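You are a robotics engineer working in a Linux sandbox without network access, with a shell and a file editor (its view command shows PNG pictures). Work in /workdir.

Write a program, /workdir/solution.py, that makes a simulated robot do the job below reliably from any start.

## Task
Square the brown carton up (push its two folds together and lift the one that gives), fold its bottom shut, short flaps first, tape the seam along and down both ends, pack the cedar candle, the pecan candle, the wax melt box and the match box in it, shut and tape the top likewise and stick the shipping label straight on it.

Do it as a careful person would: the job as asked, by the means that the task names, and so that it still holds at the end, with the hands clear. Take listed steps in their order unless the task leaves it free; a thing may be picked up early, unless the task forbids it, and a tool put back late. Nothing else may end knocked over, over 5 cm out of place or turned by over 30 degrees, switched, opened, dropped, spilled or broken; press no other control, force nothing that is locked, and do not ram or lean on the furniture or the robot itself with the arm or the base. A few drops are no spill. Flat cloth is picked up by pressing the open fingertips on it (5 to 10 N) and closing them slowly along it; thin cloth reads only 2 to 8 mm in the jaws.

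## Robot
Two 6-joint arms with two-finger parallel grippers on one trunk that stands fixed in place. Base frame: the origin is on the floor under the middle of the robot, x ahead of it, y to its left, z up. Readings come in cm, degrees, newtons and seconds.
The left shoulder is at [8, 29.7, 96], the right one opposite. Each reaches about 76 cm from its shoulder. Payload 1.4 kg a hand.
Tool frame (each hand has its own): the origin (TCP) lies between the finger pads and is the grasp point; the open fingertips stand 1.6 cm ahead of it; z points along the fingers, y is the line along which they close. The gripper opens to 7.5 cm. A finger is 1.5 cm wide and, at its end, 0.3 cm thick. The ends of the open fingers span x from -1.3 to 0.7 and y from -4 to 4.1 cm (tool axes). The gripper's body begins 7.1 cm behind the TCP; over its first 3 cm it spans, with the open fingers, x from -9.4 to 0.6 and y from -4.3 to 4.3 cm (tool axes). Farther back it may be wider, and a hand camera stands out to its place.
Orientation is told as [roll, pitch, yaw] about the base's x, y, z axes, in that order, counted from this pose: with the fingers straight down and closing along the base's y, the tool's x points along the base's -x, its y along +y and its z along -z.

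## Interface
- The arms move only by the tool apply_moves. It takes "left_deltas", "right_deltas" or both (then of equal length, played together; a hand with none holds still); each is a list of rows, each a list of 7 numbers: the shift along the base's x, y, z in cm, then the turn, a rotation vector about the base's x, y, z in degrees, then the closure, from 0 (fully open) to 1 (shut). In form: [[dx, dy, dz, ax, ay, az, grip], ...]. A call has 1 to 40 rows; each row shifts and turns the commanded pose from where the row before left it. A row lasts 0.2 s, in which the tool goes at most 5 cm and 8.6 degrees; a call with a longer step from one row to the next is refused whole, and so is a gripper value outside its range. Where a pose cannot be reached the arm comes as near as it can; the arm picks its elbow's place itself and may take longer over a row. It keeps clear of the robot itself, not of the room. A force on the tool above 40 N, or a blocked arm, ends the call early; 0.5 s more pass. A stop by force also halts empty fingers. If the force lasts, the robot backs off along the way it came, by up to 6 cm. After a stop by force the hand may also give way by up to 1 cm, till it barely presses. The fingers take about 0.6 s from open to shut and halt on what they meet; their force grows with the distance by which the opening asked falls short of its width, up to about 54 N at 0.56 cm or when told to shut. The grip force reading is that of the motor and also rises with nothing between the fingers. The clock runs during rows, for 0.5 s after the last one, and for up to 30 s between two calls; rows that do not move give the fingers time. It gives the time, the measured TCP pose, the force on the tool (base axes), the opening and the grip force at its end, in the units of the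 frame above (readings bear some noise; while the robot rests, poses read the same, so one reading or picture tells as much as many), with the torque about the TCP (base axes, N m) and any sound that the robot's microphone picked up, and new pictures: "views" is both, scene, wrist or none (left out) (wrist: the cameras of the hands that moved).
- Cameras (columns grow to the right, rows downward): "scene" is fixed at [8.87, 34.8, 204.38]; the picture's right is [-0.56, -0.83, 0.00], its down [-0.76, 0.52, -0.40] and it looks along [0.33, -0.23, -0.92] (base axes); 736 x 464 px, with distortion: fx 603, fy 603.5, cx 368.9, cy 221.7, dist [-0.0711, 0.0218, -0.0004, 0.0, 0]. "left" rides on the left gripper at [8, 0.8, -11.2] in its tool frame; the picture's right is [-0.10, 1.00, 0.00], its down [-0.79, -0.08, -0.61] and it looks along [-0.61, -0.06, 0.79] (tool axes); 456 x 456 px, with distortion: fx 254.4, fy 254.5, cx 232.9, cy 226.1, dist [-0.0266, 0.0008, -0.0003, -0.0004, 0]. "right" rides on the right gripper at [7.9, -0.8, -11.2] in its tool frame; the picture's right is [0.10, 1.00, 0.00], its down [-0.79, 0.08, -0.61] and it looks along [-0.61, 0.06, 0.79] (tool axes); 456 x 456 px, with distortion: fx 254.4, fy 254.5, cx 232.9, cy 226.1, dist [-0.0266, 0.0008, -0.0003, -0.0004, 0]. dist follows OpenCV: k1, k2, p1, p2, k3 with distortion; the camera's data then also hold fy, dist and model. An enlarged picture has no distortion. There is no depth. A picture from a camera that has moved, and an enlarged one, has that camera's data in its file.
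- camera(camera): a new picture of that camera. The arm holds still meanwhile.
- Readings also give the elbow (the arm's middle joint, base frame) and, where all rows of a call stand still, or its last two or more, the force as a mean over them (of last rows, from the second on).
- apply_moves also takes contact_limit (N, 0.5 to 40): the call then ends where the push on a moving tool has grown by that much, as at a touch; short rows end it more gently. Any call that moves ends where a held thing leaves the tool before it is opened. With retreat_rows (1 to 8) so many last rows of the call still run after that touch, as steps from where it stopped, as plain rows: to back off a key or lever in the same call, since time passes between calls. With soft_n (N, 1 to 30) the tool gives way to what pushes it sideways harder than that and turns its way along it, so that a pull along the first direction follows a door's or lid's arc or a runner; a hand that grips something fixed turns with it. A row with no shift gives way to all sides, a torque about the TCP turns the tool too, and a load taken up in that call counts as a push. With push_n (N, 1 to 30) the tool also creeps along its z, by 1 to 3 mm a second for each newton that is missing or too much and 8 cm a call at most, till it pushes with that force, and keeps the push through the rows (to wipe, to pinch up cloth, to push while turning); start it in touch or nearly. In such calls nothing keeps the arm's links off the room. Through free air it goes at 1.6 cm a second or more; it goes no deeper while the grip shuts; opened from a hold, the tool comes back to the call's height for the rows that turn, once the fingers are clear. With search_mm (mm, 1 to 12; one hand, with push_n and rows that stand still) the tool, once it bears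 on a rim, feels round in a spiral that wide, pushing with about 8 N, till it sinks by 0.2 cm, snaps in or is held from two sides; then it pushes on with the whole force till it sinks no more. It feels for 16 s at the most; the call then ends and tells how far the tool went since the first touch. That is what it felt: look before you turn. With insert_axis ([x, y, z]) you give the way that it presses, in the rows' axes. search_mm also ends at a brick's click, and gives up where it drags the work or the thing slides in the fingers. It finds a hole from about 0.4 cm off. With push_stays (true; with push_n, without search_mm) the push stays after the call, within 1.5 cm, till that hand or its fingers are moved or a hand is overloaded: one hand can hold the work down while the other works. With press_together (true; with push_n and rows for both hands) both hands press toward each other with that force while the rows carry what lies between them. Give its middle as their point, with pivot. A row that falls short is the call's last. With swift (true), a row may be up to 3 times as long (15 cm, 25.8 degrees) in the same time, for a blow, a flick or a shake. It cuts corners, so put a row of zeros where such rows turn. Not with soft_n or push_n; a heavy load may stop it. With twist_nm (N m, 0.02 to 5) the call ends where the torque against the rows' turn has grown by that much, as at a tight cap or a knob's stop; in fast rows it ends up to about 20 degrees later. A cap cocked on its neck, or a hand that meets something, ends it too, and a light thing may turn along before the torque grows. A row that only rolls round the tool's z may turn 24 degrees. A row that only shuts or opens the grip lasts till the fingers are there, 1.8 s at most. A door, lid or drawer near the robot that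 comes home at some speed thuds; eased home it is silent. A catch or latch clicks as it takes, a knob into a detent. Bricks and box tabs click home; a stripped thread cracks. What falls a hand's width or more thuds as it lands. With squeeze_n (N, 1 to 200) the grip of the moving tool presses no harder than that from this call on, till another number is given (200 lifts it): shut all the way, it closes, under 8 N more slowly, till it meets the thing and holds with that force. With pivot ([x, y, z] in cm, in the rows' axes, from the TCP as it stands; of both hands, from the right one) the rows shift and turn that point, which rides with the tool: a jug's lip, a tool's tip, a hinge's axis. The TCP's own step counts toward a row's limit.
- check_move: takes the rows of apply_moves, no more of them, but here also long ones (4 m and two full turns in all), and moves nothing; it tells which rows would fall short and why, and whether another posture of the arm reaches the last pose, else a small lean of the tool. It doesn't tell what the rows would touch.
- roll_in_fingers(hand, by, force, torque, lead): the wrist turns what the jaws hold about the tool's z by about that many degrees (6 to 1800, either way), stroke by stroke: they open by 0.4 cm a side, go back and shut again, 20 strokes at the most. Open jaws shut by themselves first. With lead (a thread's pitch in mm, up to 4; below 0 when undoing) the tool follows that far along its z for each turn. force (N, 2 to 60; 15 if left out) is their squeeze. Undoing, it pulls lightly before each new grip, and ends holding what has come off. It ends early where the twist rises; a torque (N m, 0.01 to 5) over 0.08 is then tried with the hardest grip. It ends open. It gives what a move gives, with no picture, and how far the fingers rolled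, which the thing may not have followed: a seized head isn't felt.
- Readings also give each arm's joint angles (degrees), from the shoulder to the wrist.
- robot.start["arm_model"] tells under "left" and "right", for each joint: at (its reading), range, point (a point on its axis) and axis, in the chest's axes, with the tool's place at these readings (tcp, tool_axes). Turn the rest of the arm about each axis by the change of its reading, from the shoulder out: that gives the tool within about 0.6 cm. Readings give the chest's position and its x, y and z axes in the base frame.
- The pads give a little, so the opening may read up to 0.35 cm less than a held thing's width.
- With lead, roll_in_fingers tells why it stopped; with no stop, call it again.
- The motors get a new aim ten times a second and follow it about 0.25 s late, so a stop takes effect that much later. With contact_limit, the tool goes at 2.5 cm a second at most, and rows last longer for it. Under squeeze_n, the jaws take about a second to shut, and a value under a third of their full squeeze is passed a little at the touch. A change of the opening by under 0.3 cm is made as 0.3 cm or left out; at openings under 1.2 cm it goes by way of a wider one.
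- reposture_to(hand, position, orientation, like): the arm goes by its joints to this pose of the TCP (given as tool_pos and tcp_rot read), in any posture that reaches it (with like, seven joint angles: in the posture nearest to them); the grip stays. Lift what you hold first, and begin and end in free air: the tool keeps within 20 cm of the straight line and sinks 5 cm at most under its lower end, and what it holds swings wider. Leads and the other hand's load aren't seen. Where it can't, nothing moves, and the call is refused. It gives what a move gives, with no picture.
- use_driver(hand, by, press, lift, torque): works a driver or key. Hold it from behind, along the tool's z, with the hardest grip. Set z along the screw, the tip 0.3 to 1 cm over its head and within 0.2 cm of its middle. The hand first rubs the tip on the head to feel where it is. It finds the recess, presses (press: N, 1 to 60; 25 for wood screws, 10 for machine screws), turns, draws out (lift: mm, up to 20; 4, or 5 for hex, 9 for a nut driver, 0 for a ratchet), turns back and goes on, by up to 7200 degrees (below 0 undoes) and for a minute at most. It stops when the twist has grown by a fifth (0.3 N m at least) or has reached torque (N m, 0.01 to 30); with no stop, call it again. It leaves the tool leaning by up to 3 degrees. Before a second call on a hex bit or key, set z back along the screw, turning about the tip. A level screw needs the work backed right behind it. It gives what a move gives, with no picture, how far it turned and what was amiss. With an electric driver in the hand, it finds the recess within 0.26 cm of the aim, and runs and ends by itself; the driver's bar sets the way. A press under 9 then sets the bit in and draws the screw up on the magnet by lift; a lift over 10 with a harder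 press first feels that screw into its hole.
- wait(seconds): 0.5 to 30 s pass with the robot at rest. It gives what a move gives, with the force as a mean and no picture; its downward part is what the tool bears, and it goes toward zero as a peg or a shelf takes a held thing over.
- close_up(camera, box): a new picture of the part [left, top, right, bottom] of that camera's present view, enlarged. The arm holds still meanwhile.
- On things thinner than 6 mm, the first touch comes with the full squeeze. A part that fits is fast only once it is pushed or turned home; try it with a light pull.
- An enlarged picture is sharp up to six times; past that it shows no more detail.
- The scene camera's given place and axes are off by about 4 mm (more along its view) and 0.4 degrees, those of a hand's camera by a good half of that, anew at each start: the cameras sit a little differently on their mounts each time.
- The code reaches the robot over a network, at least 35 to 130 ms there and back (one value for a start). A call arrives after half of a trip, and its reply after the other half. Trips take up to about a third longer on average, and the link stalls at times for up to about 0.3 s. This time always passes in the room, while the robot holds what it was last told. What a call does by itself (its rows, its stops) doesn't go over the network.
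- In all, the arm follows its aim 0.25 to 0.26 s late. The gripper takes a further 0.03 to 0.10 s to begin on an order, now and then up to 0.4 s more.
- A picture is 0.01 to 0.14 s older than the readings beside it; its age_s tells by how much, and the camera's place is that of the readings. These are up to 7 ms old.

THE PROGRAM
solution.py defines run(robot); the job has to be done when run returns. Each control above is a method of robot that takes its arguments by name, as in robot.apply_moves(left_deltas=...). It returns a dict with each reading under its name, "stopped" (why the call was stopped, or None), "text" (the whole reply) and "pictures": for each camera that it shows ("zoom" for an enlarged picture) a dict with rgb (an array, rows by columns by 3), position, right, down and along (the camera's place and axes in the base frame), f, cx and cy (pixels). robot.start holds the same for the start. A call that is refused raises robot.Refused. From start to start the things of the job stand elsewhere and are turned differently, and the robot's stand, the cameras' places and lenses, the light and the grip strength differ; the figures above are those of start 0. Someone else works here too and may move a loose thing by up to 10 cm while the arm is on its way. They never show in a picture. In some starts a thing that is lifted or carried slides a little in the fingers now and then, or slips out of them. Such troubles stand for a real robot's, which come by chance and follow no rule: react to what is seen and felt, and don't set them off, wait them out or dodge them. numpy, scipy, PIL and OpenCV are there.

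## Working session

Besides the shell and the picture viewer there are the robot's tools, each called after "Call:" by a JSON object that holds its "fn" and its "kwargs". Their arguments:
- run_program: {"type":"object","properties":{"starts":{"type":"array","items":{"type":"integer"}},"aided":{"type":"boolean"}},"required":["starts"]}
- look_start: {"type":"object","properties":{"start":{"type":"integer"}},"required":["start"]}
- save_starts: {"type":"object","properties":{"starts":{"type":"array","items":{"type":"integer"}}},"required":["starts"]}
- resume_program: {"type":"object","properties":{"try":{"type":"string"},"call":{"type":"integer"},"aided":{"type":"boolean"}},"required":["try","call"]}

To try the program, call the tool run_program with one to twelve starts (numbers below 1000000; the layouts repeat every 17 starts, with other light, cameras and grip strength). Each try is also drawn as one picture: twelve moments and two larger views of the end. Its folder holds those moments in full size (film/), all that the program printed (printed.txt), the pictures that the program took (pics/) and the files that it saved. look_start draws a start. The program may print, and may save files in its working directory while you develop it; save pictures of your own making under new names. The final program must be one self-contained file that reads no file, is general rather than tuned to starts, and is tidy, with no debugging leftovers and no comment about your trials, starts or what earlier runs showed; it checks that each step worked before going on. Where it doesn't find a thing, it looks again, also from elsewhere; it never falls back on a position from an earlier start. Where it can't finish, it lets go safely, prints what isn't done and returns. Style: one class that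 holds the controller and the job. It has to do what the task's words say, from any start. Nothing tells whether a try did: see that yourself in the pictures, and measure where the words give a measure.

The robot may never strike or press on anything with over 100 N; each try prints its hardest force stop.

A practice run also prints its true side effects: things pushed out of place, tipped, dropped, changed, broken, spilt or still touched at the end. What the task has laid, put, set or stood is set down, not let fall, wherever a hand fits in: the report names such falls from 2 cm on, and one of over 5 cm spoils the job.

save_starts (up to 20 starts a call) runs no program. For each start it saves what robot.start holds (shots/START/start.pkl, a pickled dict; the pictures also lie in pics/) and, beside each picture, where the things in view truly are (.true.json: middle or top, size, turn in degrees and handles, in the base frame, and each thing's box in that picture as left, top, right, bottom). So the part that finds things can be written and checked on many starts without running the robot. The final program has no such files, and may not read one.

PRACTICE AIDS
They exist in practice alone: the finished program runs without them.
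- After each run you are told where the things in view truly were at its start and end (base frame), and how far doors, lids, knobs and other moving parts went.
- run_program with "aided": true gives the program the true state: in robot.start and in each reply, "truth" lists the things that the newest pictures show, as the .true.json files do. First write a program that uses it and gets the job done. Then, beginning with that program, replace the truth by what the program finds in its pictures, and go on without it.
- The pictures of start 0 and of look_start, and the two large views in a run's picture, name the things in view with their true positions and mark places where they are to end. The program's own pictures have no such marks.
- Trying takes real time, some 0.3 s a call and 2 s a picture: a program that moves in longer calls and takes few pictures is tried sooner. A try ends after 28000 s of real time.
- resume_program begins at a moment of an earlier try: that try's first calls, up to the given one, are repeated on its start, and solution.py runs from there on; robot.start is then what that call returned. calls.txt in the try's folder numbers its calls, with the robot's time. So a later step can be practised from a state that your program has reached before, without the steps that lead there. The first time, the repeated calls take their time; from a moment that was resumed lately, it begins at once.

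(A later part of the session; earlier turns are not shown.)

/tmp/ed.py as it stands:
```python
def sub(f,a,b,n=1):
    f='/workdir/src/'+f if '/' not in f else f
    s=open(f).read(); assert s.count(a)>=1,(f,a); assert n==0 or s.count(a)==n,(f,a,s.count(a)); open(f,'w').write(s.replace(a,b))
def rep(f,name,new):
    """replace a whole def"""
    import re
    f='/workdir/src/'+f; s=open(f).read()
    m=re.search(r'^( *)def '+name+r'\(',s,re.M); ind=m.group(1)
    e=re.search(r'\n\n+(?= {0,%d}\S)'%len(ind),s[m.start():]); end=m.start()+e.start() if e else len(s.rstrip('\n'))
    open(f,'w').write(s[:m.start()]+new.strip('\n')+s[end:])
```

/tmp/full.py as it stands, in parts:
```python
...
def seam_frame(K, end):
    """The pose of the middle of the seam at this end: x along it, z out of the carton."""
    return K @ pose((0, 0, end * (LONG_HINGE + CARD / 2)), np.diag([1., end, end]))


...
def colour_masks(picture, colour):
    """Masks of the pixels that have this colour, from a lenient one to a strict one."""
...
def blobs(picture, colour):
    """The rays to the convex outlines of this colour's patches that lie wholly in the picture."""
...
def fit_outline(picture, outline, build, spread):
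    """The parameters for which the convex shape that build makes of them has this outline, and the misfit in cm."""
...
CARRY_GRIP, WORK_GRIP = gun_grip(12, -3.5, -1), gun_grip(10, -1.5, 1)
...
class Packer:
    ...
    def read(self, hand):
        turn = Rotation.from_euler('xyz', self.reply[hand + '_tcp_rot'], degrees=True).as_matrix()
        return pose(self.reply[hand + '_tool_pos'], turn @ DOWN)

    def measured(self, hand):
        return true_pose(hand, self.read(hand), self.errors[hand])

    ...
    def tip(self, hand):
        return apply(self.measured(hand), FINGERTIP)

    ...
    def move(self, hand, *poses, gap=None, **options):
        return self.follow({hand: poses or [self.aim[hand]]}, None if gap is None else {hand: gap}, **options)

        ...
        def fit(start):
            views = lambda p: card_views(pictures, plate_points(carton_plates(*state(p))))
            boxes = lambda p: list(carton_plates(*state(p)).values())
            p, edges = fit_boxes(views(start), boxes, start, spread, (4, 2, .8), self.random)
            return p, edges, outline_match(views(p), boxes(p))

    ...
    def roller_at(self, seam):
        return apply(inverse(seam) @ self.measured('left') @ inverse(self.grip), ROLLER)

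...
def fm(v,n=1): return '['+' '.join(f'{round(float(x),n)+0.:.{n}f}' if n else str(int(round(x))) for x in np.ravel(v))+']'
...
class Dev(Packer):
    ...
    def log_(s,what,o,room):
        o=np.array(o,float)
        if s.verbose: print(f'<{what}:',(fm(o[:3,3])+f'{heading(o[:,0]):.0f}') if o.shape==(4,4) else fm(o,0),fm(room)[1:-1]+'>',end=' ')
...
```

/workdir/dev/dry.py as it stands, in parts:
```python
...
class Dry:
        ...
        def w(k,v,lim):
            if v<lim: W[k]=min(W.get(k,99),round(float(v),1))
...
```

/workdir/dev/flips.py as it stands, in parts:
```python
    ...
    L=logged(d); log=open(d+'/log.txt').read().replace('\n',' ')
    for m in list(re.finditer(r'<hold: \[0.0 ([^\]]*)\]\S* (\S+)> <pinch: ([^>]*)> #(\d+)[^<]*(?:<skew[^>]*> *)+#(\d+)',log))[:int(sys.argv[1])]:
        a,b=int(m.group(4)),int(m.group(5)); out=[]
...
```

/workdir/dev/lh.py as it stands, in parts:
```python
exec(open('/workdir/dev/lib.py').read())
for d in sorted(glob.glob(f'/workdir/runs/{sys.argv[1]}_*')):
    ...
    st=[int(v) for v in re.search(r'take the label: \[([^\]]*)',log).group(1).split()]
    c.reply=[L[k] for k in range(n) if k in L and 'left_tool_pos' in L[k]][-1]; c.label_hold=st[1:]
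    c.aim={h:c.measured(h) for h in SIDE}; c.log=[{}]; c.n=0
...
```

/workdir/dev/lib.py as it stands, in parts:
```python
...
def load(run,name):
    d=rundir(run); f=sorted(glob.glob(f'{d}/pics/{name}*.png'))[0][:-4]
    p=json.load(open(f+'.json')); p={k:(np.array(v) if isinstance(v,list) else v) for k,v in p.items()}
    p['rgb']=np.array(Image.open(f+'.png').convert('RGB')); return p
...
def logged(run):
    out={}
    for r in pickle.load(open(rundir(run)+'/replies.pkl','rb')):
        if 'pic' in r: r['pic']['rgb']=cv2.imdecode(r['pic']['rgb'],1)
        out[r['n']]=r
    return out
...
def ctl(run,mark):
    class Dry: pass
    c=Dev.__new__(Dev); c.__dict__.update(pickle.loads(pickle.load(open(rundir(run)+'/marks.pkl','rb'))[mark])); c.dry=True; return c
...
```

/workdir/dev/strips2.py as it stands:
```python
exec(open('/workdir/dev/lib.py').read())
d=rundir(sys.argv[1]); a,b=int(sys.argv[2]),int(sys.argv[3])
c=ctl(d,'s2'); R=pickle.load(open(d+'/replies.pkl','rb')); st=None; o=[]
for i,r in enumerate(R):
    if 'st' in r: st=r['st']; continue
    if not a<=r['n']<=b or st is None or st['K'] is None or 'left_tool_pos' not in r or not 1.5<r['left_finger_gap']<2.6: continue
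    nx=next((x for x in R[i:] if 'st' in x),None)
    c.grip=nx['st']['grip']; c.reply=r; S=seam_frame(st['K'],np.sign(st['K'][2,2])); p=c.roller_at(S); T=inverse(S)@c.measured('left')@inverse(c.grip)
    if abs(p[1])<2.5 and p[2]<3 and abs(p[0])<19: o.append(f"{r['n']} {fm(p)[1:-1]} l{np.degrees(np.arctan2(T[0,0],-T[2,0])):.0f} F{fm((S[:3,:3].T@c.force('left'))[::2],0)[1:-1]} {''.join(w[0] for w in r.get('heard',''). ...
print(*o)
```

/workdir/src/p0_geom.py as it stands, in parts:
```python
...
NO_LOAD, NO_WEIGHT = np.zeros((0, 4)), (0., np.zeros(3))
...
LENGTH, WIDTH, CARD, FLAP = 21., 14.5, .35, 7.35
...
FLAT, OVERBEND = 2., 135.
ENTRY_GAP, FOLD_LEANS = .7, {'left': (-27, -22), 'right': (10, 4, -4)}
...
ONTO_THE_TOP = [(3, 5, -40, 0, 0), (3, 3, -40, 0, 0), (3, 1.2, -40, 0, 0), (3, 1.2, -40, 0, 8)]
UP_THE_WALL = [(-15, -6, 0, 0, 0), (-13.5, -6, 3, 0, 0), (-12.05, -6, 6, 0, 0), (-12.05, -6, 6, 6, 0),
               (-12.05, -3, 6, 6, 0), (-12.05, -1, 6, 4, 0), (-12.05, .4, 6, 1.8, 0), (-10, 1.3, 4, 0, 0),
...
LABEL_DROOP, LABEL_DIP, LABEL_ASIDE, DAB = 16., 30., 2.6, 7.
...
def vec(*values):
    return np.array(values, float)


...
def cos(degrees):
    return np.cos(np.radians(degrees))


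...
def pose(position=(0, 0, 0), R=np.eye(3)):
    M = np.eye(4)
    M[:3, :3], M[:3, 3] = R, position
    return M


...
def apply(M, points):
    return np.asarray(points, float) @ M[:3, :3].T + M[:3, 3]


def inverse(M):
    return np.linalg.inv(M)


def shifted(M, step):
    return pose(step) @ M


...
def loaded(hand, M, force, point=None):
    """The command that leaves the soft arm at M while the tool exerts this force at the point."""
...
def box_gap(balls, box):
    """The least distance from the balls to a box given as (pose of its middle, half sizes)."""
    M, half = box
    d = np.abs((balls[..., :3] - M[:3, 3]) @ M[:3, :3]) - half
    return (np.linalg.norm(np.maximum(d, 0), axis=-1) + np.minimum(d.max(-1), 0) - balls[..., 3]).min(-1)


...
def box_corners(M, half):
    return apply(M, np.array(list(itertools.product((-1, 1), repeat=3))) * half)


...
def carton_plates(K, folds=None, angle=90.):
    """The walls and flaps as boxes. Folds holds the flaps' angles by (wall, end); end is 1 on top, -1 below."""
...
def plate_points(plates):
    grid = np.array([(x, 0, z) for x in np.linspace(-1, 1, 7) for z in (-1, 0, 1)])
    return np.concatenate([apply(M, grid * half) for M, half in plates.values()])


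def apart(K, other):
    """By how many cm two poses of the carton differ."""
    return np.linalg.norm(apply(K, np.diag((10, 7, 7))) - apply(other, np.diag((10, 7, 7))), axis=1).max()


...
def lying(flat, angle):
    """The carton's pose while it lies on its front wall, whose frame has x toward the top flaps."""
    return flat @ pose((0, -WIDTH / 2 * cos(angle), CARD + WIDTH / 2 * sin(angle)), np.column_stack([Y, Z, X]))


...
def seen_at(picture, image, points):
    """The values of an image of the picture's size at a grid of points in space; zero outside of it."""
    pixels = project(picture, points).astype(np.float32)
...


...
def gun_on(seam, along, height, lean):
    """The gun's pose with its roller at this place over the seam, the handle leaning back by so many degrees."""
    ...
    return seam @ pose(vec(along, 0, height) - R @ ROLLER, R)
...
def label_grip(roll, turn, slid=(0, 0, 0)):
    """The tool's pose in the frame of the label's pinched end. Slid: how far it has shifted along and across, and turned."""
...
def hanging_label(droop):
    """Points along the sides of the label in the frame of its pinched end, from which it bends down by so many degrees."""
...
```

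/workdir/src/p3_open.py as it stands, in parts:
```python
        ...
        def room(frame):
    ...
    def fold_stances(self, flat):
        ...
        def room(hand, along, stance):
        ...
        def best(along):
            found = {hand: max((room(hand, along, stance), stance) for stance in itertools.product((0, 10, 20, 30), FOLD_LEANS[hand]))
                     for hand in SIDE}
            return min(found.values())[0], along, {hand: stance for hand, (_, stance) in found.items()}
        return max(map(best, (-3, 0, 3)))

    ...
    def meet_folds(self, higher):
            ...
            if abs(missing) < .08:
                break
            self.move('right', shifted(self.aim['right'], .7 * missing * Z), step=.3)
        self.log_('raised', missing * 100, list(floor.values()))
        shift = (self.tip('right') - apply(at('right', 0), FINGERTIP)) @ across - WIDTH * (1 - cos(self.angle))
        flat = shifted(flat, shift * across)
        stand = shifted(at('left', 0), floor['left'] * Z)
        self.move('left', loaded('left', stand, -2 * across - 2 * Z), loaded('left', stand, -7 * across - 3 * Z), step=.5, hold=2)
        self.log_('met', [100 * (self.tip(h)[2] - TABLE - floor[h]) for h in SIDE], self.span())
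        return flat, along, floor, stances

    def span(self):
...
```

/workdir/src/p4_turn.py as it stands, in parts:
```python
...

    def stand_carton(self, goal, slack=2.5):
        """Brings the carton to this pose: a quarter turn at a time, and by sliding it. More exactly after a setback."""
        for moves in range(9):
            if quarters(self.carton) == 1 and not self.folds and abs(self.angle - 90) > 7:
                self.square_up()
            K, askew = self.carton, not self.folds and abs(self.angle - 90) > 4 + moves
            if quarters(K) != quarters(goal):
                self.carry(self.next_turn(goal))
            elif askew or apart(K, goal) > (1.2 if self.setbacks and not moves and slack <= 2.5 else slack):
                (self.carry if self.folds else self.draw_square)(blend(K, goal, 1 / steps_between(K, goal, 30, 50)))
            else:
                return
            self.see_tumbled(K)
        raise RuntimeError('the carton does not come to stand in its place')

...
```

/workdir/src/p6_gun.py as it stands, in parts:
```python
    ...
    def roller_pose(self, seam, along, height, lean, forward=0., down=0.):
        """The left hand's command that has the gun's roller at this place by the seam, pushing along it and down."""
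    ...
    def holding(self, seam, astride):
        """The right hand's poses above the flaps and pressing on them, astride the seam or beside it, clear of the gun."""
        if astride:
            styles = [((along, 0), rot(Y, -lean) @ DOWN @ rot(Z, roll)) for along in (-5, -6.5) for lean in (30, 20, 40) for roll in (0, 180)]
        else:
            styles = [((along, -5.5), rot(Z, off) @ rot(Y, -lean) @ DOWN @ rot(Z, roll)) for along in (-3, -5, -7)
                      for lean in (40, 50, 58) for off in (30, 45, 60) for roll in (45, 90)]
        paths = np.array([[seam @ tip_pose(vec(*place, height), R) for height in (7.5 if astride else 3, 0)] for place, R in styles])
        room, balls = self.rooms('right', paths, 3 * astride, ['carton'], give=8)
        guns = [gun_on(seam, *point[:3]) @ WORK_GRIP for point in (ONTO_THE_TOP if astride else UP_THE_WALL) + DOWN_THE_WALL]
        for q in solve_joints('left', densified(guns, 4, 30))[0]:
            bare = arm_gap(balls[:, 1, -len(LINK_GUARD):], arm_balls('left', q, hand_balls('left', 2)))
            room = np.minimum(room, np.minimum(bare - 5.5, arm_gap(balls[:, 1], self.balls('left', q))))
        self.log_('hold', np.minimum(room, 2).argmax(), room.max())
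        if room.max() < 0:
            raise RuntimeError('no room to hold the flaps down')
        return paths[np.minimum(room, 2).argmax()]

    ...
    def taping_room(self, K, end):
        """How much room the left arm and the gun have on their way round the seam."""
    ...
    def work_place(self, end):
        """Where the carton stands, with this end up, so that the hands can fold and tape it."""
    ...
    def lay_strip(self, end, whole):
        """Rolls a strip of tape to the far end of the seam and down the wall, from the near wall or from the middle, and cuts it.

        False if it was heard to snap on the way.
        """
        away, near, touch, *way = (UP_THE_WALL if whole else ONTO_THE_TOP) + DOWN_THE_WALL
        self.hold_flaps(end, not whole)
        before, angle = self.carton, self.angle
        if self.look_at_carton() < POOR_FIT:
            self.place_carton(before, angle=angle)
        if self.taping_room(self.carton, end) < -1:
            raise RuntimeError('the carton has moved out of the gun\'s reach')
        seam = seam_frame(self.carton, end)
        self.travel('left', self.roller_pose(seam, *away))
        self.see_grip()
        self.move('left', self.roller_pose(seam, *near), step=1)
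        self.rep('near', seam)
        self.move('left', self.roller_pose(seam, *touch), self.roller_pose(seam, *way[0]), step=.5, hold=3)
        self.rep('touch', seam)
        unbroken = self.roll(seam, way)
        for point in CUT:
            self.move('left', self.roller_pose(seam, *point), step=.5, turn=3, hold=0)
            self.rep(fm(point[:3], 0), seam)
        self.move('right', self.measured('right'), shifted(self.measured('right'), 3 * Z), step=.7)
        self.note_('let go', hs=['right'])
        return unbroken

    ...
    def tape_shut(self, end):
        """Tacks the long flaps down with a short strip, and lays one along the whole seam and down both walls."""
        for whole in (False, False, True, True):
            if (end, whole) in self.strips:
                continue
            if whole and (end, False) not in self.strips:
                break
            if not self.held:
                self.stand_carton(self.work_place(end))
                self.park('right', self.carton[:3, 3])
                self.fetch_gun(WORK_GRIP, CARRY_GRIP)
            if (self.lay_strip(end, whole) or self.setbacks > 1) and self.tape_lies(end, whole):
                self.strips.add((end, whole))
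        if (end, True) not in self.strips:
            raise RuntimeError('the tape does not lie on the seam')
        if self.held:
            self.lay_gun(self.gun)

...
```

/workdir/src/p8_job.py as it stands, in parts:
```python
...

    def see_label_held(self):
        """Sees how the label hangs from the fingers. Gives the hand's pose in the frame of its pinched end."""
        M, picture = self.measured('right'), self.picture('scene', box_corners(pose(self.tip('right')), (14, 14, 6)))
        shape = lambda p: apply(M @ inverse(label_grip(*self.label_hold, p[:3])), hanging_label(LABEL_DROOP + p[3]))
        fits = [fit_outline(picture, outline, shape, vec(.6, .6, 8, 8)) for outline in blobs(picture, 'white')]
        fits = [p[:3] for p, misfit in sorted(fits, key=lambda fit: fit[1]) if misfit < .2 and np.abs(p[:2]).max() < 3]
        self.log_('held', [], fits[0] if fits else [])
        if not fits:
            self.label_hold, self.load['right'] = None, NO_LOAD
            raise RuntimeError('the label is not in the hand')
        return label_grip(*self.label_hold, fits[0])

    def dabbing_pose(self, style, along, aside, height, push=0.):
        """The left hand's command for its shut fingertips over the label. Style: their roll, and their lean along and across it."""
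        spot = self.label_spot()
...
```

```bash
cd /workdir && for a in "144 683 709" "144 742 760" "146 709 727" "146 780 797" "145 637 655"; do set -- $a; echo "== $a"; python3 dev/strips2.py 085.$1 $2 $3; done; sed -n 270,300p src/p0_vis.py
```

```text
== 144 683 709
683 18.2 0.3 0.4 l-9 F3 -4 | 684 -16.0 -1.8 -2.9 l-1 F0 -3 | 685 -14.9 -0.2 -5.9 l-0 F-1 -3 | 687 -13.3 0.0 -5.9 l3 F1 -5 | 688 -11.0 0.2 -5.5 l7 F-4 -3 r| 689 -10.8 0.6 -3.3 l7 F-8 -7 | 690 -10.9 0.1 -1.2 l7 F-4 -6 | 691 -10.7 -0.4 1.1 l7 F-2 -4 | 692 -8.4 -1.2 2.2 l4 F-1 -3 | 693 -7.7 -0.1 1.5 l-1 F-2 5 Sr| 694 -6.6 0.2 1.3 l-10 F-2 4 | 695 -6.3 0.4 1.3 l-10 F-1 4 r| 696 -4.5 0.8 1.2 l-18 F-1 4 | 697 -0.4 0.9 0.9 l-32 F-2 4 | 698 3.9 0.5 0.8 l-41 F-4 3 S| 699 7.2 -0.3 0.8 l-45 F-4 1 r| 700 11.2 -0.5 0.8 l-48 F-5 -1 r| 701 14.3 -0.8 -0.3 l-48 F2 -4 | 702 12.2 0.2 0.4 l-53 F3 -3 | 703 12.2 0.2 0.4 l-53 F0 -2 | 704 12.9 0.1 -0.7 l-52 F-4 -5 | 705 12.3 0.2 -2.8 l-52 F2 -4 r| 706 12.1 0.2 -5.2 l-53 F4 -4 r| 707 12.0 0.6 -5.7 l-43 F7 -5 Sr| 708 12.2 0.5 -5.2 l-33 F10 -3 S| 709 12.7 0.1 -4.3 l-21 F10 -1 |
== 144 742 760
744 -16.4 -2.3 -2.6 l-1 F2 -4 | 745 -14.6 -0.2 -6.1 l0 F-1 -4 | 747 -13.1 0.2 -6.7 l3 F0 -7 | 748 -11.1 0.5 -6.5 l7 F-5 -5 r| 749 -10.9 0.7 -3.5 l7 F-6 -6 rSr| 750 -10.8 0.5 -3.1 l7 F-5 -6 r| 751 -10.9 0.0 -1.1 l7 F-3 -7 r| 752 -10.7 -0.7 1.0 l7 F0 -5 | 753 -8.1 -1.1 2.2 l5 F-1 -4 | 754 -7.7 -0.1 1.3 l-1 F-2 5 r| 755 -6.6 0.1 1.1 l-10 F-1 6 | 756 -6.4 0.1 1.1 l-10 F-1 4 r| 757 -4.5 0.7 1.0 l-18 F-3 3 r| 758 -0.4 0.7 0.9 l-32 F-3 4 rr| 759 3.6 0.6 0.7 l-41 F-4 2 rr| 760 7.3 0.0 0.8 l-45 F-3 3 r|
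== 146 709 727
709 -15.4 -1.5 -5.1 l-0 F-2 -4 | 710 -15.1 -0.6 -5.9 l0 F-1 -3 | 712 -13.6 -0.2 -6.0 l3 F0 -5 | 713 -11.2 0.0 -5.7 l8 F-4 -4 r| 714 -11.0 0.3 -3.2 l8 F-6 -5 | 715 -11.1 0.1 -1.0 l7 F-4 -6 | 716 -10.4 -0.5 1.0 l8 F0 -5 | 717 -9.0 -0.9 1.7 l5 F-1 -3 | 718 -8.5 0.1 1.1 l-1 F-1 5 Sr| 719 -8.3 0.1 1.0 l-2 F-1 6 | 720 -6.5 0.7 0.9 l-10 F1 4 r| 721 -4.9 0.8 0.8 l-18 F-2 4 | 722 -4.8 0.7 0.8 l-19 F-3 5 | 723 -0.2 0.4 0.6 l-33 F-2 4 Sr| 724 4.2 -0.1 0.5 l-41 F-4 1 r| 725 7.3 -0.5 0.6 l-44 F-1 1 r| 726 11.1 -0.8 0.6 l-48 F-5 -2 r| 727 13.4 -0.6 -0.7 l-49 F-4 -5 |
== 146 780 797
781 -15.7 -1.4 -4.1 l0 F0 -4 | 782 -15.3 -1.1 -4.6 l0 F-1 -3 | 784 -13.7 -0.4 -5.9 l3 F1 -5 | 785 -11.1 -0.2 -5.4 l8 F-4 -4 r| 786 -11.0 0.1 -3.1 l8 F-6 -7 Sr| 787 -11.0 -0.2 -0.8 l7 F-4 -6 r| 788 -10.5 -0.4 1.0 l8 F-1 -6 | 789 -9.0 -0.5 1.5 l5 F0 -5 | 790 -8.8 0.0 1.0 l-1 F-2 3 r| 791 -8.5 0.0 1.0 l-2 F-1 3 | 792 -7.5 0.0 1.2 l-2 F-1 -1 r| 793 -6.4 1.0 0.9 l-10 F-1 3 | 794 -5.3 0.8 0.8 l-19 F-3 4 | 795 -4.8 0.5 0.8 l-19 F-2 3 r| 796 -0.5 0.5 0.6 l-33 F-2 3 rr| 797 4.5 -0.2 0.5 l-41 F-5 2 rr|
== 145 637 655
637 18.2 -1.1 0.1 l-9 F2 -3 | 638 -14.4 -1.7 1.6 l-1 F0 -4 | 639 -14.4 -1.3 -4.8 l-1 F1 -2 | 641 -13.2 -1.3 -4.8 l2 F2 -3 | 642 -11.1 -1.1 -4.9 l6 F-5 -2 r| 643 -11.0 -0.2 -3.2 l7 F-7 -7 r| 644 -11.1 -0.4 -1.0 l6 F-6 -6 r| 645 -10.2 -0.7 1.3 l7 F-2 -6 | 646 -8.4 -1.1 2.4 l5 F0 -5 | 647 -7.4 0.4 1.1 l-1 F-2 3 r| 648 -6.1 0.8 0.9 l-9 F-1 3 r| 649 -4.8 0.8 0.8 l-18 F-1 5 | 650 -0.9 0.6 0.7 l-32 F-3 4 rrr| 651 -0.6 0.5 0.7 l-33 F-2 4 | 652 4.0 0.0 0.7 l-41 F-3 3 rr| 653 7.5 -0.5 0.7 l-44 F-4 2 r| 654 10.9 -0.6 0.7 l-49 F-4 1 r| 655 14.0 -0.6 -0.2 l-49 F-3 -4 |
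    return p, misfits


ITEMS = {'match box': ('red', block(6.6, 4, 0, 2.2), vec(6.6, 4, 2.2)),
         'wax melt box': ('purple', block(7, 4.8, 0, 2.8), vec(7, 4.8, 2.8)),
         'cedar candle': ('green', disc(2.35, 0, 0, 3.8), vec(5.4, 5.4, 3.8)),
         'pecan candle': ('orange', disc(2.35, 0, 0, 3.8), vec(5.4, 5.4, 3.8))}
# Where the goods go in the carton, clear of the short flaps' sweep: x and y as they are set down, and how far they are
# then pushed along y. The hand has room in the carton while its fingertips are no farther out along x than FARTHEST_OUT.
BERTHS = {'match box': (4.5, .3, 3.3), 'wax melt box': (-2.5, .3, 4.55),
          'cedar candle': (2.15, -2.8, -1.75), 'pecan candle': (-2.25, -1.2, 0)}
FARTHEST_OUT = 2.5
GUN_RED = [(pose(HANDLE), vec(6.5, 1.05, 1.05))] + [(pose(HUB) @ spun(a), HUB_RADIUS * vec(.988, .197, .002)) for a in np.arange(8) * 22.5]
CARRY_GRIP, WORK_GRIP = gun_grip(12, -3.5, -1), gun_grip(10, -1.5, 1)


def top_of(picture, name, floor, half):
    """The place on a floor of these half sizes where the picture looks most like the thing's top, and how much (up to 1)."""
    colour, _, size = ITEMS[name]
    xs, ys, steps = (np.arange(-reach, reach + .01, .125) for reach in (*half, 4.5))
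    likeness = seen_at(picture, colour_likeness(picture, colour), grid(floor, xs, ys, size[2]))
    found = []
    for yaw in [0] if 'candle' in name else range(-90, 90, 3):
        local = grid(spun(-yaw), steps, steps)[..., :2]
        if 'candle' in name:
            coloured, plain = (np.abs(np.linalg.norm(local, axis=-1) - radius) < .13 for radius in (2.05, 2.57))
        else:
            coloured, plain = (np.abs((size[:2] / 2 - np.abs(local)).min(-1) - depth) < .17 for depth in (.15, .7))
        score = cv2.filter2D(likeness, -1, (coloured / coloured.sum() - plain / plain.sum()) / 2, borderType=cv2.BORDER_REPLICATE)
        i, j = np.unravel_index(score.argmax(), score.shape)
        found.append((score.max(), xs[i], ys[j], yaw))
```

```bash
cd /workdir && cat > dev/strips3.py <<'EOF'
exec(open('/workdir/dev/lib.py').read())
for d in sorted(sum((glob.glob(f'/workdir/runs/{a}_*') for a in sys.argv[1:]),[])):
    try: c=ctl(d,'s2'); R=pickle.load(open(d+'/replies.pkl','rb'))
    except Exception: continue
    st=None; o=None
    for i,r in enumerate(R):
        if 'st' in r: st=r['st']; continue
        if st is None or st['K'] is None or 'left_tool_pos' not in r or not 1.5<r['left_finger_gap']<2.6: continue
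        nx=next((x for x in R[i:] if 'st' in x),None)
        if nx is None or nx['st']['grip'] is None: continue
        c.grip=nx['st']['grip']; c.reply=r; S=seam_frame(st['K'],np.sign(st['K'][2,2])); p=c.roller_at(S)
        h=''.join(w[0] for w in r.get('heard','').replace('snap','S').split()) or '.'
        if o is None and abs(p[1])<2.5 and -12<p[0]<-9.5 and -8<p[2]<-4: o=[f"{d[-12:-9]} {d[-3:]} {'top' if st['K'][2,2]>0 else 'bot'} {r['n']}"]
        if o is not None:
            o.append((f"{fm(p)[1:-1]}" if len(o)<3 else f"{p[2]:.1f}" if len(o)<7 or p[2]<-2 else '')+h+('|' if len(o)<3 else ''))
            if p[0]>15: print(*o); o=None
EOF
python3 dev/strips3.py 085 083
```

```text
083 105 bot 237 -11.1 0.0 -5.5.| -10.9 0.5 -3.6r| -2.9. -0.6r 1.0. 1.7. r r . r rrr r r r . . -2.1r -5.3r -5.0S -4.7. -4.4. -4.0.
083 128 bot 243 -11.1 -0.5 -5.0r| -10.7 0.3 -3.2r| -0.8r 0.7. 1.9. 1.0r r . r rrr rr r r . . . . -2.9r -5.2r -5.1. -4.8S -4.5. -4.2.
083 128 top 690 -11.1 -0.7 -4.9r| -11.0 0.1 -3.1r| -0.8r 0.7r 1.9. 1.0. . r r . rrr r r r . . . . -2.2r -5.4r -5.5Sr -5.2S -4.7. -4.2.
083 136 bot 256 -11.2 -0.8 -4.5r| -11.1 -0.3 -2.7r| -0.7r 1.0. 1.6. 0.8r r . r rrr rr r r . . . . -3.0r -5.1r -5.5. -5.1S -4.8. -3.8.
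083 136 top 659 -11.1 -0.5 -4.8r| -10.9 -0.1 -3.0r| -1.0r 1.0. 2.1. 1.0r r . r . rrr r r r . . . . -2.7r -5.8rSr -5.6r -5.2SrS -4.8. -4.0.
085 144 bot 236 -11.1 -0.2 -5.7.| -10.8 0.3 -3.5r| -1.1rr 0.9. 2.5. 1.4r r . rr rr rr r r . . . . -2.2r -5.5r -5.4. -5.1S -4.4. -4.4.
085 144 top 688 -11.0 0.2 -5.5r| -10.8 0.6 -3.3.| -1.2. 1.1. 2.2. 1.5Sr . r . . S r r . . . . -2.8r -5.2r -5.7Sr -5.2S -4.3. -4.3.
085 144 top 748 -11.1 0.5 -6.5r| -10.9 0.7 -3.5rSr| -3.1r -1.1r 1.0. 2.2. r . r r rr rr r r . . . r -5.8rSr -5.8rr -5.4S -4.4. -4.4.
085 145 bot 236 -11.1 -0.4 -5.6.| -11.0 0.2 -3.2r| -1.0r 1.2. 2.5. 1.1r . rr rr . r r r . . . . r -5.5r -5.2. -4.9S -4.7. -4.3.
085 145 top 642 -11.1 -1.1 -4.9r| -11.0 -0.2 -3.2r| -1.0r 1.3. 2.4. 1.1r r . rrr . rr r r . . . r -5.0r -5.4Sr -5.4r -5.1S -4.6. -4.1.
085 146 bot 261 -10.8 0.0 -5.3.| -10.6 0.1 -3.1r| -0.9r 1.0. 1.5. 1.0r r . r . rrr r r r . . . . -3.3r -5.0r -5.4. -5.6. -5.3S -4.9. -4.2.
085 146 top 713 -11.2 0.0 -5.7r| -11.0 0.3 -3.2.| -1.0. 1.0. 1.7. 1.1Sr . r . . Sr r r r . . . . -2.6r -5.1r -5.7Srr -5.3S -4.6. -4.2.
085 146 top 785 -11.1 -0.2 -5.4r| -11.0 0.1 -3.1Sr| -0.8r 1.0. 1.5. 1.0r . r . . r rr rr r r . . . . -2.5r -5.5r -5.8Srr -5.5S -4.6. -4.1.
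085 147 bot 256 -11.0 -0.5 -4.9r| -10.7 0.3 -3.6r| -3.1. -0.9r 1.0. 2.2. rr . . r rr r r r r . . . . -2.0r -5.5r -5.5. -5.1S -4.8. -4.5.
085 147 top 637 -11.1 -0.6 -5.0r| -11.0 0.1 -3.2r| -0.9r 1.0. 1.8. 0.9r r r . rrr r r r . . . . r -5.3r -5.6Sr -5.2S -4.7. -4.2.
085 148 bot 260 -11.2 -0.2 -5.4.| -11.0 0.4 -3.3r| -0.7r 1.3. 1.4. 0.9r . r . r rrr r r r . . . . -3.0r -5.0r -5.3. -5.0S -4.8. -4.0.
085 148 top 671 -11.1 -1.0 -4.5r| -11.0 0.1 -2.9r| -0.9r 1.0. 1.4. 1.0r r . rr rr rr r r . . . . -2.8r -5.1r -5.6Sr -5.2S -4.7. -3.8.
085 149 bot 250 -11.0 -0.3 -5.6.| -10.8 -0.2 -3.3r| -0.9r 0.9. 1.7. 1.1r . r r . rrr rr r r . r -2.4r -5.8r -5.3. -5.1S -4.7. -4.0.
085 149 top 620 -11.0 -0.6 -4.9r| -10.8 0.1 -2.8Sr| -0.9r 1.0. 1.6. 1.1r . r . r rrr r r r . . . . -2.2r -5.8rSr -5.3r -5.0S -4.5. -4.1.
085 150 bot 283 -11.3 -0.2 -5.4.| -11.0 0.4 -3.5r| -1.0r 1.0. 2.2. 1.0rr . . r rrr r r r . . . . -2.5r -5.3r -5.4. -5.1S -4.8. -4.2.
085 150 top 716 -11.1 -0.5 -5.2r| -10.9 0.0 -3.2Sr| -1.0r 1.0. 2.5. 1.2rr . . r . rrr r r r . . . . -2.0r -5.7rSr -5.6r -5.1S -4.5. -4.2.
085 151 bot 261 -11.2 -0.4 -4.6r| -11.0 0.4 -3.2r| -0.8r 1.0. 1.6r 1.1. . r . r . rrr rr r r . . . . -2.8r -5.3r -5.8. -5.4S -4.7. -4.4.
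085 151 top 651 -11.2 -0.2 -5.0rSr| -11.1 0.6 -3.1Sr| -0.9r 0.9. 1.6r 1.1. . r . rr rr r r r . . . . -2.4r -5.4r -5.8Srr -5.4S -4.5. -4.1.
085 152 bot 252 -11.3 -0.8 -4.7r| -11.2 0.0 -3.2r| -0.9r 1.1r 1.8. 1.2. r r . r rr rr r r . . . . -2.5r -4.8. -5.6. -5.3S -4.9. -4.5. -3.9.
085 152 top 651 -11.3 -1.3 -4.3r| -11.2 -0.6 -2.6r| -0.7r 1.0. 1.7. 1.3r . r . r rrr rr r r . . . . -2.8r -4.9r -5.3Sr -5.7r -5.2S -4.4. -3.8.
085 154 bot 254 -11.1 0.0 -5.3.| -10.9 0.4 -3.6r| -3.0. -1.1r 0.8. 2.0. r r . r rrr rr r r . . r -4.6rr -5.4. -5.8. -5.4S -4.6. -4.6.
085 154 top 624 -11.2 0.1 -5.5r| -11.0 0.4 -3.2Sr| -1.2r 0.8. 1.5. 1.1r r . . r rr rr r r . . . . -2.7r -5.1r -6.0Sr -5.6S -4.7. -4.6.
085 155 bot 460 -11.3 0.0 -4.4rr| -11.2 0.8 -3.3r| -0.8r 1.3. 2.3. 0.7rr . r rr r r r r . . . . -2.6r -5.1r -5.2. -4.6S -4.4. -4.0.
085 155 top 854 -11.1 0.3 -5.4r| -10.5 0.9 -3.1Sr| -0.8r 0.9. 1.4. 1.0r r . r . rr rr r r . . . . -3.8r -4.4r -4.9. -5.8. -5.4Sr -5.1S -4.7. -3.7.
085 157 bot 253 -11.3 0.0 -5.4.| -11.1 0.4 -3.4r| -1.1r 1.0. 1.3. 0.8r r . r rrr rr r r . . . . -3.0r -5.0r -5.3. -5.6. -5.3S -4.9. -4.4.
085 157 top 644 -10.6 0.5 -6.4r| -10.5 0.7 -3.7rSr| -3.2. -1.0r 1.0r 1.9. r . r . rrr rr r r . . . . -2.2r -5.4r -6.0Srr -5.6S -4.7. -4.5.
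```

```bash
cd /workdir && python3 - <<'EOF'
exec(open('dev/ed.py').read())
sub('p0_geom.py',"[(-15, -6, 0, 0, 0), (-13.5, -6, 3, 0, 0), (-12.05, -6, 6, 0, 0), (-12.05, -6, 6, 6, 0),","[(-15, -4.8, 0, 0, 0), (-13.5, -4.8, 3, 0, 0), (-12.05, -4.8, 6, 0, 0), (-12.05, -4.8, 6, 6, 0),")
sub('p6_gun.py',"        guns = [gun_on(seam, *point[:3]) @ WORK_GRIP for","        guns = [gun_on(seam, *point[:3]) @ self.grip for")
sub('p6_gun.py',"        if room.max() < 0:\n            raise RuntimeError('no room to hold the flaps down')","        if room.max() < -.5:\n            raise RuntimeError('no room to hold the flaps down')")
sub('p6_gun.py',"""        self.move('left', self.roller_pose(seam, *touch), self.roller_pose(seam, *way[0]), step=.5, hold=3)
""","""        led = shifted(seam, np.clip(near[1] - self.roller_at(seam)[2], -1.5, 1.5) * Z)
        self.move('left', *(self.roller_pose(led, *point) for point in (near, touch, way[0])), step=.5, hold=3)
""")
sub('p6_gun.py',"                self.stand_carton(self.work_place(end))\n","                self.stand_carton(self.work_place(end), 1 if self.setbacks or self.taping_room(self.carton, end) < -.7 else 2.5)\n")
sub('p4_turn.py','''    def stand_carton(self, goal, slack=2.5):
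        """Brings the carton to this pose: a quarter turn at a time, and by sliding it. More exactly after a setback."""''','''    def stand_carton(self, goal, slack):
        """Brings the carton to within the slack of this pose: a quarter turn at a time, and by sliding it."""''')
sub('p4_turn.py',"apart(K, goal) > (1.2 if self.setbacks and not moves and slack <= 2.5 else slack):","apart(K, goal) > max(slack, min(1 + moves, 3)):")
rep('p8_job.py','see_label_held','''    def see_label_held(self):
        """Sees how the label hangs from the fingers. Gives the hand's pose in the frame of its pinched end."""
        M, picture = self.measured('right'), self.picture('scene', box_corners(pose(self.tip('right')), (14, 14, 6)))
        shape = lambda p: apply(M @ inverse(label_grip(*self.label_hold, p[:3])), hanging_label(LABEL_DROOP + p[3]))
        fits = [fit_outline(picture, outline, shape, vec(.6, .6, 8, 8)) for outline in blobs(picture, 'white')]
        fits = [p[:3] for p, misfit in sorted(fits, key=lambda fit: fit[1]) if misfit < .2 and np.abs(p[:2]).max() < 3]
        face = np.concatenate(np.linspace(*np.split(shape(np.zeros(4)), 2), 12)[1:-1])
        white = seen_at(picture, colour_masks(picture, 'white')[0].astype(np.uint8), face).mean()
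        self.log_('held', 100 * white, fits[0] if fits else [])
        if not fits and white < .3:
            self.label_hold, self.load['right'] = None, NO_LOAD
            raise RuntimeError('the label is not in the hand')
        return label_grip(*self.label_hold, *fits[:1])
''')
sub('p3_open.py','''            return min(found.values())[0], along, {hand: stance for hand, (_, stance) in found.items()}
''','''            return min(min(found.values())[0], clear), along, {hand: stance for hand, (_, stance) in found.items()}

        pushed = lying(flat @ pose(-2 * ENTRY_GAP * Y), FLAT)
        clear = box_gap(np.insert(plate_points(carton_plates(pushed, angle=FLAT)), 3, 0, axis=1), self.world['feeder'])
''')
sub('p3_open.py','''        self.log_('met',''','''        if (slack := self.span() - LENGTH - WIDTH * cos(self.angle)) > .4:
            self.move('right', loaded('right', shifted(self.aim['right'], min(slack, 2) * across), 3 * across), step=.4, hold=2)
            flat = shifted(flat, min(slack, 2) * across)
        self.log_('met',''')
EOF
grep -n "stand_carton" src/*.py; cat src/p7_pack.py
```

```text
src/p4_turn.py:151:    def stand_carton(self, goal, slack):
src/p5_fold.py:86:            self.stand_carton(place, 6 if flap[0] != 'left' and tries[flap] < 2 else 2.5 + min(tries[flap], 1))
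src/p6_gun.py:222:                self.stand_carton(self.work_place(end), 1 if self.setbacks or self.taping_room(self.carton, end) < -.7 else 2.5)
src/p7_pack.py:188:        self.stand_carton(self.packing, 5 if self.packed else 2.5)
src/p8_job.py:65:            self.stand_carton(self.work_place(1), 5)

    # ---- packing

    def packing_place(self):
        """Where the open carton stands so that the left hand reaches all the berths in it."""
        near = self.work_place(1)

        def room(K):
            poses = [[K @ fingers_inside(name, np.sign(BERTHS[name][0]) * FARTHEST_OUT, y, 1)] for name in ITEMS for y in (-3.5, .8)]
            reach = self.rooms('left', poses, 6, ('table', 'carton', 'item'))[0].min()
            pinch = [self.rooms(hand, [[self.pinch_pose(hand, K, pose(2 * Z), 32, swing, 3)] for swing in (-20, 0, 20, 40)], 0,
                                ('table', 'carton'), give=5)[0].max() for hand in SIDE]
            return (min(2, self.carton_room(K), reach, *pinch) - .03 * np.linalg.norm(K[:2, 3] - near[:2, 3])
                    - .005 * heading(K[:, 0]))
        return self.best([standing(pose((x, y, 0), rot(Z, yaw)), self.folds) for x in range(35, 48, 2)
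                          for y in range(-6, 10, 3) for yaw in (40, 50, 60, 70)], room, 'pack the carton')

    def grip_style(self, name, M, tilts):
        """The most room that the hand has to take the thing at M with one of these tilts, and the style that gives it."""
        styles = np.array(list(itertools.product(range(0, 360, 10 if 'candle' in name else 180), tilts, range(-16, 17, 4))))
        paths = [[backed(at, 8), backed(at, 3), at, shifted(at, 6 * Z)] for style in styles for at in [M @ item_grip(name, *style)]]
        room = lambda *skip: self.rooms('left', paths, ITEMS[name][2][1] + 1.8, ('table', 'tray', *skip))[0]
        score = (np.minimum(room('item').clip(max=1.5), room('item ' + name) + 1.2) - np.abs(styles) @ (0, .01, .03)
                 - .02 * np.abs(styles[:, 2] - lean_inside(name, BERTHS[name][1])))
        return score.max(), styles[score.argmax()]

    def find_item(self, name):
        """Looks for the thing in the carton, where the hand lost it, where it stood, and round the tray."""
        if 'item ' + name not in self.world and self.search_carton(name):
            return
        last = self.items[name][:3, 3].copy()
        places = [place for place in (self.lost_at, last, last - 9 * X, last + 9 * Y, last - 9 * Y) if place is not None]
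        self.seek('left', lambda picture: self.see_items(picture, [name], 60), places, name)

    def grasp(self, name, at, style):
        """Shuts the fingers on the thing. False if it is not between them."""
        self.reach('left', at)
        self.move('left', gap=0, hold=6, squeeze_n=SQUEEZE)
        self.note_('grip ' + name[:3], style, hs=['left'], p=at[:3, 3], half=9)
        if not self.holds('left', ITEMS[name][2][1]):
            return False
        self.held, self.grip = name, item_grip(name, 0, *style[1:]) @ pose(apply(inverse(at), self.measured('left')[:3, 3]) * (1, 0, 1))
        self.load['left'] = moved_balls(inverse(self.grip), item_balls(name))
        del self.world['item ' + name]
        return True

    def take_item(self, name, tilts):
        """Takes the thing and lifts it. False if it is not in the hand."""
        before = self.items[name]
        _, style = self.grip_style(name, before, tilts)
        self.travel('left', backed(before @ item_grip(name, *style), 9), gap=ITEMS[name][2][1] + 1.9)
        if not self.see_items(self.picture('left'), [name]):
            self.find_item(name)
            if steps_between(before, self.items[name], 2, 15) == 1:
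                self.travel('left', backed(self.items[name] @ item_grip(name, *style), 9))
        if steps_between(before, self.items[name], 2, 15) > 1:
            return False
        at = self.items[name] @ item_grip(name, *style)
        self.move('left', backed(at, 3), step=1.5)
        if not self.grasp(name, at, style):
            self.move('left', backed(at, 9), gap=7.5, step=1)
            return False
        self.move('left', shifted(at, 7 * Z), step=1.2)
        self.irep(name, self.grip)
        return True

    def holds(self, hand, width):
        return -.7 < self.gap(hand) - width < .9

    def set_down(self, name, at):
        """Lowers the held thing from just above this pose of the hand till it stands, and opens the fingers a little."""
        self.reach('left', shifted(at, .6 * Z), .7)
        self.move('left', shifted(self.aim['left'], -(1.1 + max(self.lag('left')[2], 0)) * Z), step=.5)
        self.let_go()
        self.move('left', gap=max(self.gap('left'), ITEMS[name][2][1]) + .9, hold=3)

    def put_on_tray(self, name, M):
        self.travel('left', shifted(M @ self.grip, 5 * Z))
        self.set_down(name, M @ self.grip)
        self.move('left', backed(M @ self.grip, 7), step=1)
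        self.place_item(name, M)

    def restage(self, name):
        """Sets the thing down nearer by, turned so that it can be taken with the grip that its berth needs."""
        if not self.take_item(name, range(-40, 41, 10)):
            return
        middle, grip = self.world['tray'][0], self.grip

        def room(M):
            setting = self.rooms('left', [[M @ grip, shifted(M @ grip, 6 * Z)]], 7, ('table', 'tray'))[0][0]
            return min(setting, self.grip_style(name, M, [tilt_inside(abs(BERTHS[name][0]))])[0]) if setting > -2 else setting
        M = self.best([pose((*apply(middle, (x, y, 0))[:2], self.items[name][2, 3]), rot(Z, yaw)) for x in (-4, 0, 4)
                       for y in (-3.5, 0, 3.5) for yaw in range(0, 360, 30)], room, f'turn the {name}')
        self.put_on_tray(name, M)

    def clearest(self, M, gap, play):
        """The pose near M in which the left hand is clearest of the carton and the goods. Play: shifts and turns allowed."""
        K = self.carton
        boxes = [box for part, box in carton_plates(K, self.folds).items() if not part.endswith('-1')]
        boxes += [(K @ at, ITEMS[name][2] / 2) for name, at in self.packed.items() if play[0]]
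        steps = self.random.uniform(-1, 1, (600, 4)) * self.random.random((600, 1)) ** .5 * play
        poses = np.array([nudge(np.r_[K[:3, :2] @ step[:2], K[:3, :2] @ step[2:]], apply(M, FINGERTIP)) @ M for step in steps])
        q, margin = self.joints('left', poses)
        balls = self.balls('left', q, gap)
        room = np.array([margin / 3, *(box_gap(balls, box) for box in boxes)])
        k = np.argmin(np.exp(-2 * room.clip(-5)).sum(0) + steps ** 2 @ (.01, .01, .0005, .0005))
        self.tight_(room[:, k].min(), steps[k])
        return poses[k]

    def way_in(self, at, gap):
        """Poses that lead down to this one in the carton."""
        way = [at]
        for rise in (.8, *[2.4] * 8):
            way.append(self.clearest(shifted(way[-1], rise * Z), gap, (1.6, 1.6, 8, 6)))
        return way[:0:-1]

    def enter(self, inside, gap, opening=None):
        """Takes the hand down to just above this pose in the carton's frame. Gives that pose in the base frame."""
        for _ in self.till_still():
            self.travel('left', self.way_in(self.carton @ inside, gap)[0], gap=opening)
        way = self.way_in(self.carton @ inside, gap)
        for part in (way[:2], way[2:5], way[5:7], way[7:]):
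            self.move('left', *(shifted(M, self.lag('left').clip(-.8, .8) * (1, 1, 0)) for M in part), step=1)
        return self.carton @ inside

    def leave(self, at, name):
        """Takes the hand up out of the carton, and sees where the thing lies in it."""
        self.move('left', *self.way_in(at, self.gap('left'))[::-1], step=1.2)
        self.carton_moved()
        if not self.see_packed(name) and not self.search_carton(name):
            self.packed.pop(name, None)

    def see_packed(self, wanted):
        """Notes where the left hand's camera shows the goods in the carton. False if it does not show the wanted one."""
        picture, seen = self.picture('left'), []
        for name in {*self.packed, wanted}:
            M, score = top_of(picture, name, self.carton @ pose(FLOOR * Z), (LENGTH / 2 + .5, WIDTH / 2 + .5))
            if score > (.35 if name == wanted else .5):
                self.packed[name] = shifted(M, FLOOR * Z)
                seen.append(name)
        self.inside(seen)
        return wanted in seen

    def search_carton(self, name):
        """Looks into the open carton from both of its ends. True if the thing is seen in it."""
        for turn, x, y in ('wax melt box', 3, 0), ('wax melt box', 0, -3), ('match box', -1, 0), ('match box', 2, -3):
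            M = self.carton @ pose(y * Y) @ fingers_inside(turn, x, -2, 21)
            if self.room('left', [M], 0) > 0:
                self.travel('left', M, gap=0)
                if self.see_packed(name):
                    return True
        return False

    def put_in(self, name):
        """Lowers the thing that the hand holds onto the carton's floor, and takes the hand out again."""
        _, width, height = ITEMS[name][2]
        self.travel('left', self.way_in(self.carton @ berth(name, self.grip), width)[0])
        slid, score = top_of(self.picture('left'), name, self.measured('left') @ inverse(self.grip) @ pose(-height / 2 * Z), (7, 6))
        self.log_('slid', slid, score * 10)
        if score > .4 and (np.abs(slid[:2, 3]) < (2, .8)).all():
            self.grip = shifted(self.grip, -slid[0, 3] * X)
        at = self.enter(berth(name, self.grip), width)
        self.irep(name, self.grip)
        self.set_down(name, at)
        self.irep(name, self.grip)
        self.packed[name] = pose((*BERTHS[name][:2], FLOOR + height / 2))
        self.leave(at, name)

    def shove(self, name):
        """Pushes the thing along the carton's floor toward a long wall, with the back of one finger."""
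        (x, side, far), way = pushed_side(name, self.packed[name]), np.sign(BERTHS[name][2])
        first, last = side - 1.35 * way - .35, side + (far - .2) * way - .2
        end = np.clip(last, -1.8, 0)
        spread, height = 2 * abs(last - end), max(1, ITEMS[name][2][2] - 1.8)
        finger = lambda y, gap: self.clearest(self.carton @ fingers_inside(name, x, y, height), gap, (0, 0, 10, 12))
        self.reach('left', self.enter(inverse(self.carton) @ finger(first, 0), 0, opening=0))
        self.irep(name, np.eye(4))
        self.reach('left', finger(end, spread), .5)
        self.move('left', gap=spread, hold=3)
        self.irep(name, np.eye(4))
        back = finger(end - .5 * way, spread)
        self.move('left', back, gap=0, hold=4)
        self.leave(back, name)

    def pack(self, name):
        """Stands the carton with its open top up, sets the thing into it, and makes room for the next."""
        self.packing = self.packing_place() if self.packing is None else self.packing
        self.stand_carton(self.packing, 5 if self.packed else 2.5)
        self.park('right', self.carton[:3, 3])
        tilts = [tilt_inside(abs(BERTHS[name][0]))]
        for _ in range(6):
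            if name in self.packed:
                if not BERTHS[name][2] or pushed_side(name, self.packed[name])[2] < .8 + .5 * self.setbacks:
                    return
                self.shove(name)
            elif 'item ' + name not in self.world:
                self.find_item(name)
            elif self.grip_style(name, self.items[name], tilts)[0] < -.5:
                self.restage(name)
            elif self.take_item(name, tilts):
                self.put_in(name)
        raise RuntimeError(f'the {name} does not go into the carton')
```

```bash
cd /workdir && for s in 146 148 152; do echo "== $s"; tr '\n' ' ' < runs/085_start$s/log.txt | grep -a -o '<pack the carton.*@s7\|<take the match.*@s7' | sed -e 's/err\[[^|]*|//g;s/<gun: [^>]*>//g;s/<skew[^>]*>//g;s/<pinch[^>]*>//g;s/ [lrfb][tb][0-9]\+//g;s/  */ /g' | cut -c1-1700; done
```

```text
== 146
<pack the carton: [45.0 -3.0 81.3]50 1.7> <hold: [0.0 4.0 2.1]-1 2.0> #305 saw q0.89/1 #315 saw q0.88/1 K[45.0 -2.2 83.6] x49 <hold: [0.0 -2.8 3.0]-1 2.0> #319 saw q0.86/1 #329 saw q0.91/1 K[45.1 -3.7 81.2] <turn the match box: [59.5 29.8 77.5]-120 0.5> attempt>pack @e1=377 t755 Could not pack the match box: the match box does not go into the carton. #380 saw q0.93/1 #403 STOP in row 5 (left hand): the held thing left the tool; the commanded pose is now attempt>pack>take_item>move>follow>check_hold @e2=403 t799 Could not pack the match box: the match box slipped out of the fingers. #408 saw q0.93/1 #417 STOP in row 4 (left hand): the held thing left the tool; the commanded pose is now <slid: [0.2 0.0 1.1]-3 4.6> #424 saw q0.82/2 K[45.0 -3.7 81.2] #434 saw q0.81/2 x50 #435 mat[4.6 0.0]-3=[4.5 0.0 -3.4]t0 #438 saw q0.82/2 #451 saw q0.86/2 K[43.8 -2.2 81.2] x57 #452 mat[5.0 1.9]-12=[4.9 1.9 -3.4]t0 @s6=452 t876 <turn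 the wax melt box: [50.7 23.9 77.8]90 1.1> <slid: [0.5 0.0 1.4]0 7.3> #476 saw q0.94/1 #486 saw q0.93/1 K[43.7 -2.2 81.2] #487 mat[5.0 1.6]-9=[5.1 1.9 -3.4]t0 wax[-2.2 0.0]0=[-2.2 0.3 -3.2]t4 #489 saw q0.94/1 K[43.8 -2.2 81.2] #501 saw q0.94/1 K[43.4 -1.9 81.2] #502 mat[4.9 1.8]-12=[5.2 1.9 -3.4]t0 wax[-2.1 4.2]0=[-1.9 4.5 -3.2]t4 @s7
== 148
<pack the carton: [43.0 0.0 81.3]40 1.7> <hold: [0.0 4.0 2.1]-1 2.0> #304 saw q0.89/1 K[42.0 -0.7 88.4] #314 saw q0.80/1 K[42.6 -0.5 83.6] <hold: [0.0 -2.8 3.0]-1 1.7> #319 saw q0.80/1 #329 saw q0.95/1 K[43.0 -0.6 81.2] <turn the match box: [51.5 38.7 77.5]-90 0.2> #346 STOP [('left ', 'row 8 (row 8: joint 4 at its end (1 is at the shoulder); short by 0.7 cm and 0.0 degrees)')] <slid: [-0.4 0.1 1.1]3 8.3> #371 saw q0.86/2 #381 saw q0.86/2 #382 mat[4.4 0.1]0=[4.3 0.1 -3.4]t0 #385 saw q0.88/2 #399 saw q0.90/2 K[42.3 1.0 81.2] x50 #400 mat[5.0 1.9]-15=[4.8 1.7 -3.4]t0 #403 saw q0.87/2 #418 saw q0.87/2 K[42.0 1.2 81.2] x53 #419 mat[5.1 2.4]-15=[4.9 2.3 -3.4]t0 attempt>pack @e1=419 t837 Could not pack the match box: the match box does not go into the carton. #422 saw q0.95/1 @s6=422 t845 <slid: [0.1 0.0 1.4]0 8.4> #433 saw q0.87/2 #444 saw q0.86/2 K[42.1 1.2 81.2] x52 #445 mat[4.9 2.2]-15=[4.9 2.3 -3.4]t0 wax[-2.5 0.1]0=[-2.5 0.2 -3.1]t5 #448 saw q0.86/2 #461 saw q0.89/2 K[41.8 1.8 81.2] x49 #462 mat[4.9 2.0]-18=[5.0 2.2 -3.4]t0 wax[-2.5 4.6]3=[-2.5 4.7 -3.2]t5 @s7
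== 152
<pack the carton: [45.0 0.0 81.3]50 1.7> <hold: [0.0 4.0 2.1]-1 2.0> #297 saw q0.92/1 #307 saw q0.80/1 K[41.5 2.8 83.6] x52 <hold: [0.0 -2.8 3.0]-1 2.0> #311 saw q0.80/1 K[41.5 2.7 83.6] #321 saw q0.95/1 K[44.0 -0.1 81.2] x51 <slid: [0.1 0.0 1.1]0 7.8> #333 saw q0.80/2 K[44.0 -0.2 81.2] #345 saw q0.80/2 #346 mat[4.8 0.2]0=[4.7 0.4 -3.4]t0 #349 saw q0.83/2 #357 NOTE the left forearm leant on something, up to 4 N #364 saw q0.87/2 K[43.4 0.6 81.2] x59 #365 mat[5.2 1.8]-15=[5.2 1.8 -3.4]t0 #368 saw q0.88/2 #383 saw q0.90/2 K[43.1 0.9 81.2] x60 #384 mat[5.5 2.5]-18=[5.5 2.6 -3.4]t0 @s6=384 t762 #391 STOP in row 7 (left hand): the held thing left the tool; the commanded pose is now attempt>pack>take_item>move>follow>check_hold @e1=391 t777 Could not pack the wax melt box: the wax melt box slipped out of the fingers. #395 saw q0.96/1 K[43.2 0.9 81.2] #397 mat[5.2 2.5]-18=[5.5 2.6 -3.4]t0 #399 mat[5.2 2.4]-18=[5.5 2.6 -3.4]t0 <slid: [0.1 0.0 1.4]0 8.5> #412 saw q0.82/2 K[43.2 0.8 81.2] #423 saw q0.77/2 K[43.3 0.8 81.2] #424 mat[5.2 2.5]-18=[5.4 2.5 -3.4]t0 wax[-2.6 0.4]0=[-2.5 0.3 -3.1]t5 #427 saw q0.86/2 #440 saw q0.89/2 K[42.8 1.1 81.2] x58 #441 mat[5.2 2.6]-18=[5.4 2.7 -3.4]t0 wax[-2.4 4.6]3=[-2.3 4.7 -3.2]t4 @s7
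```

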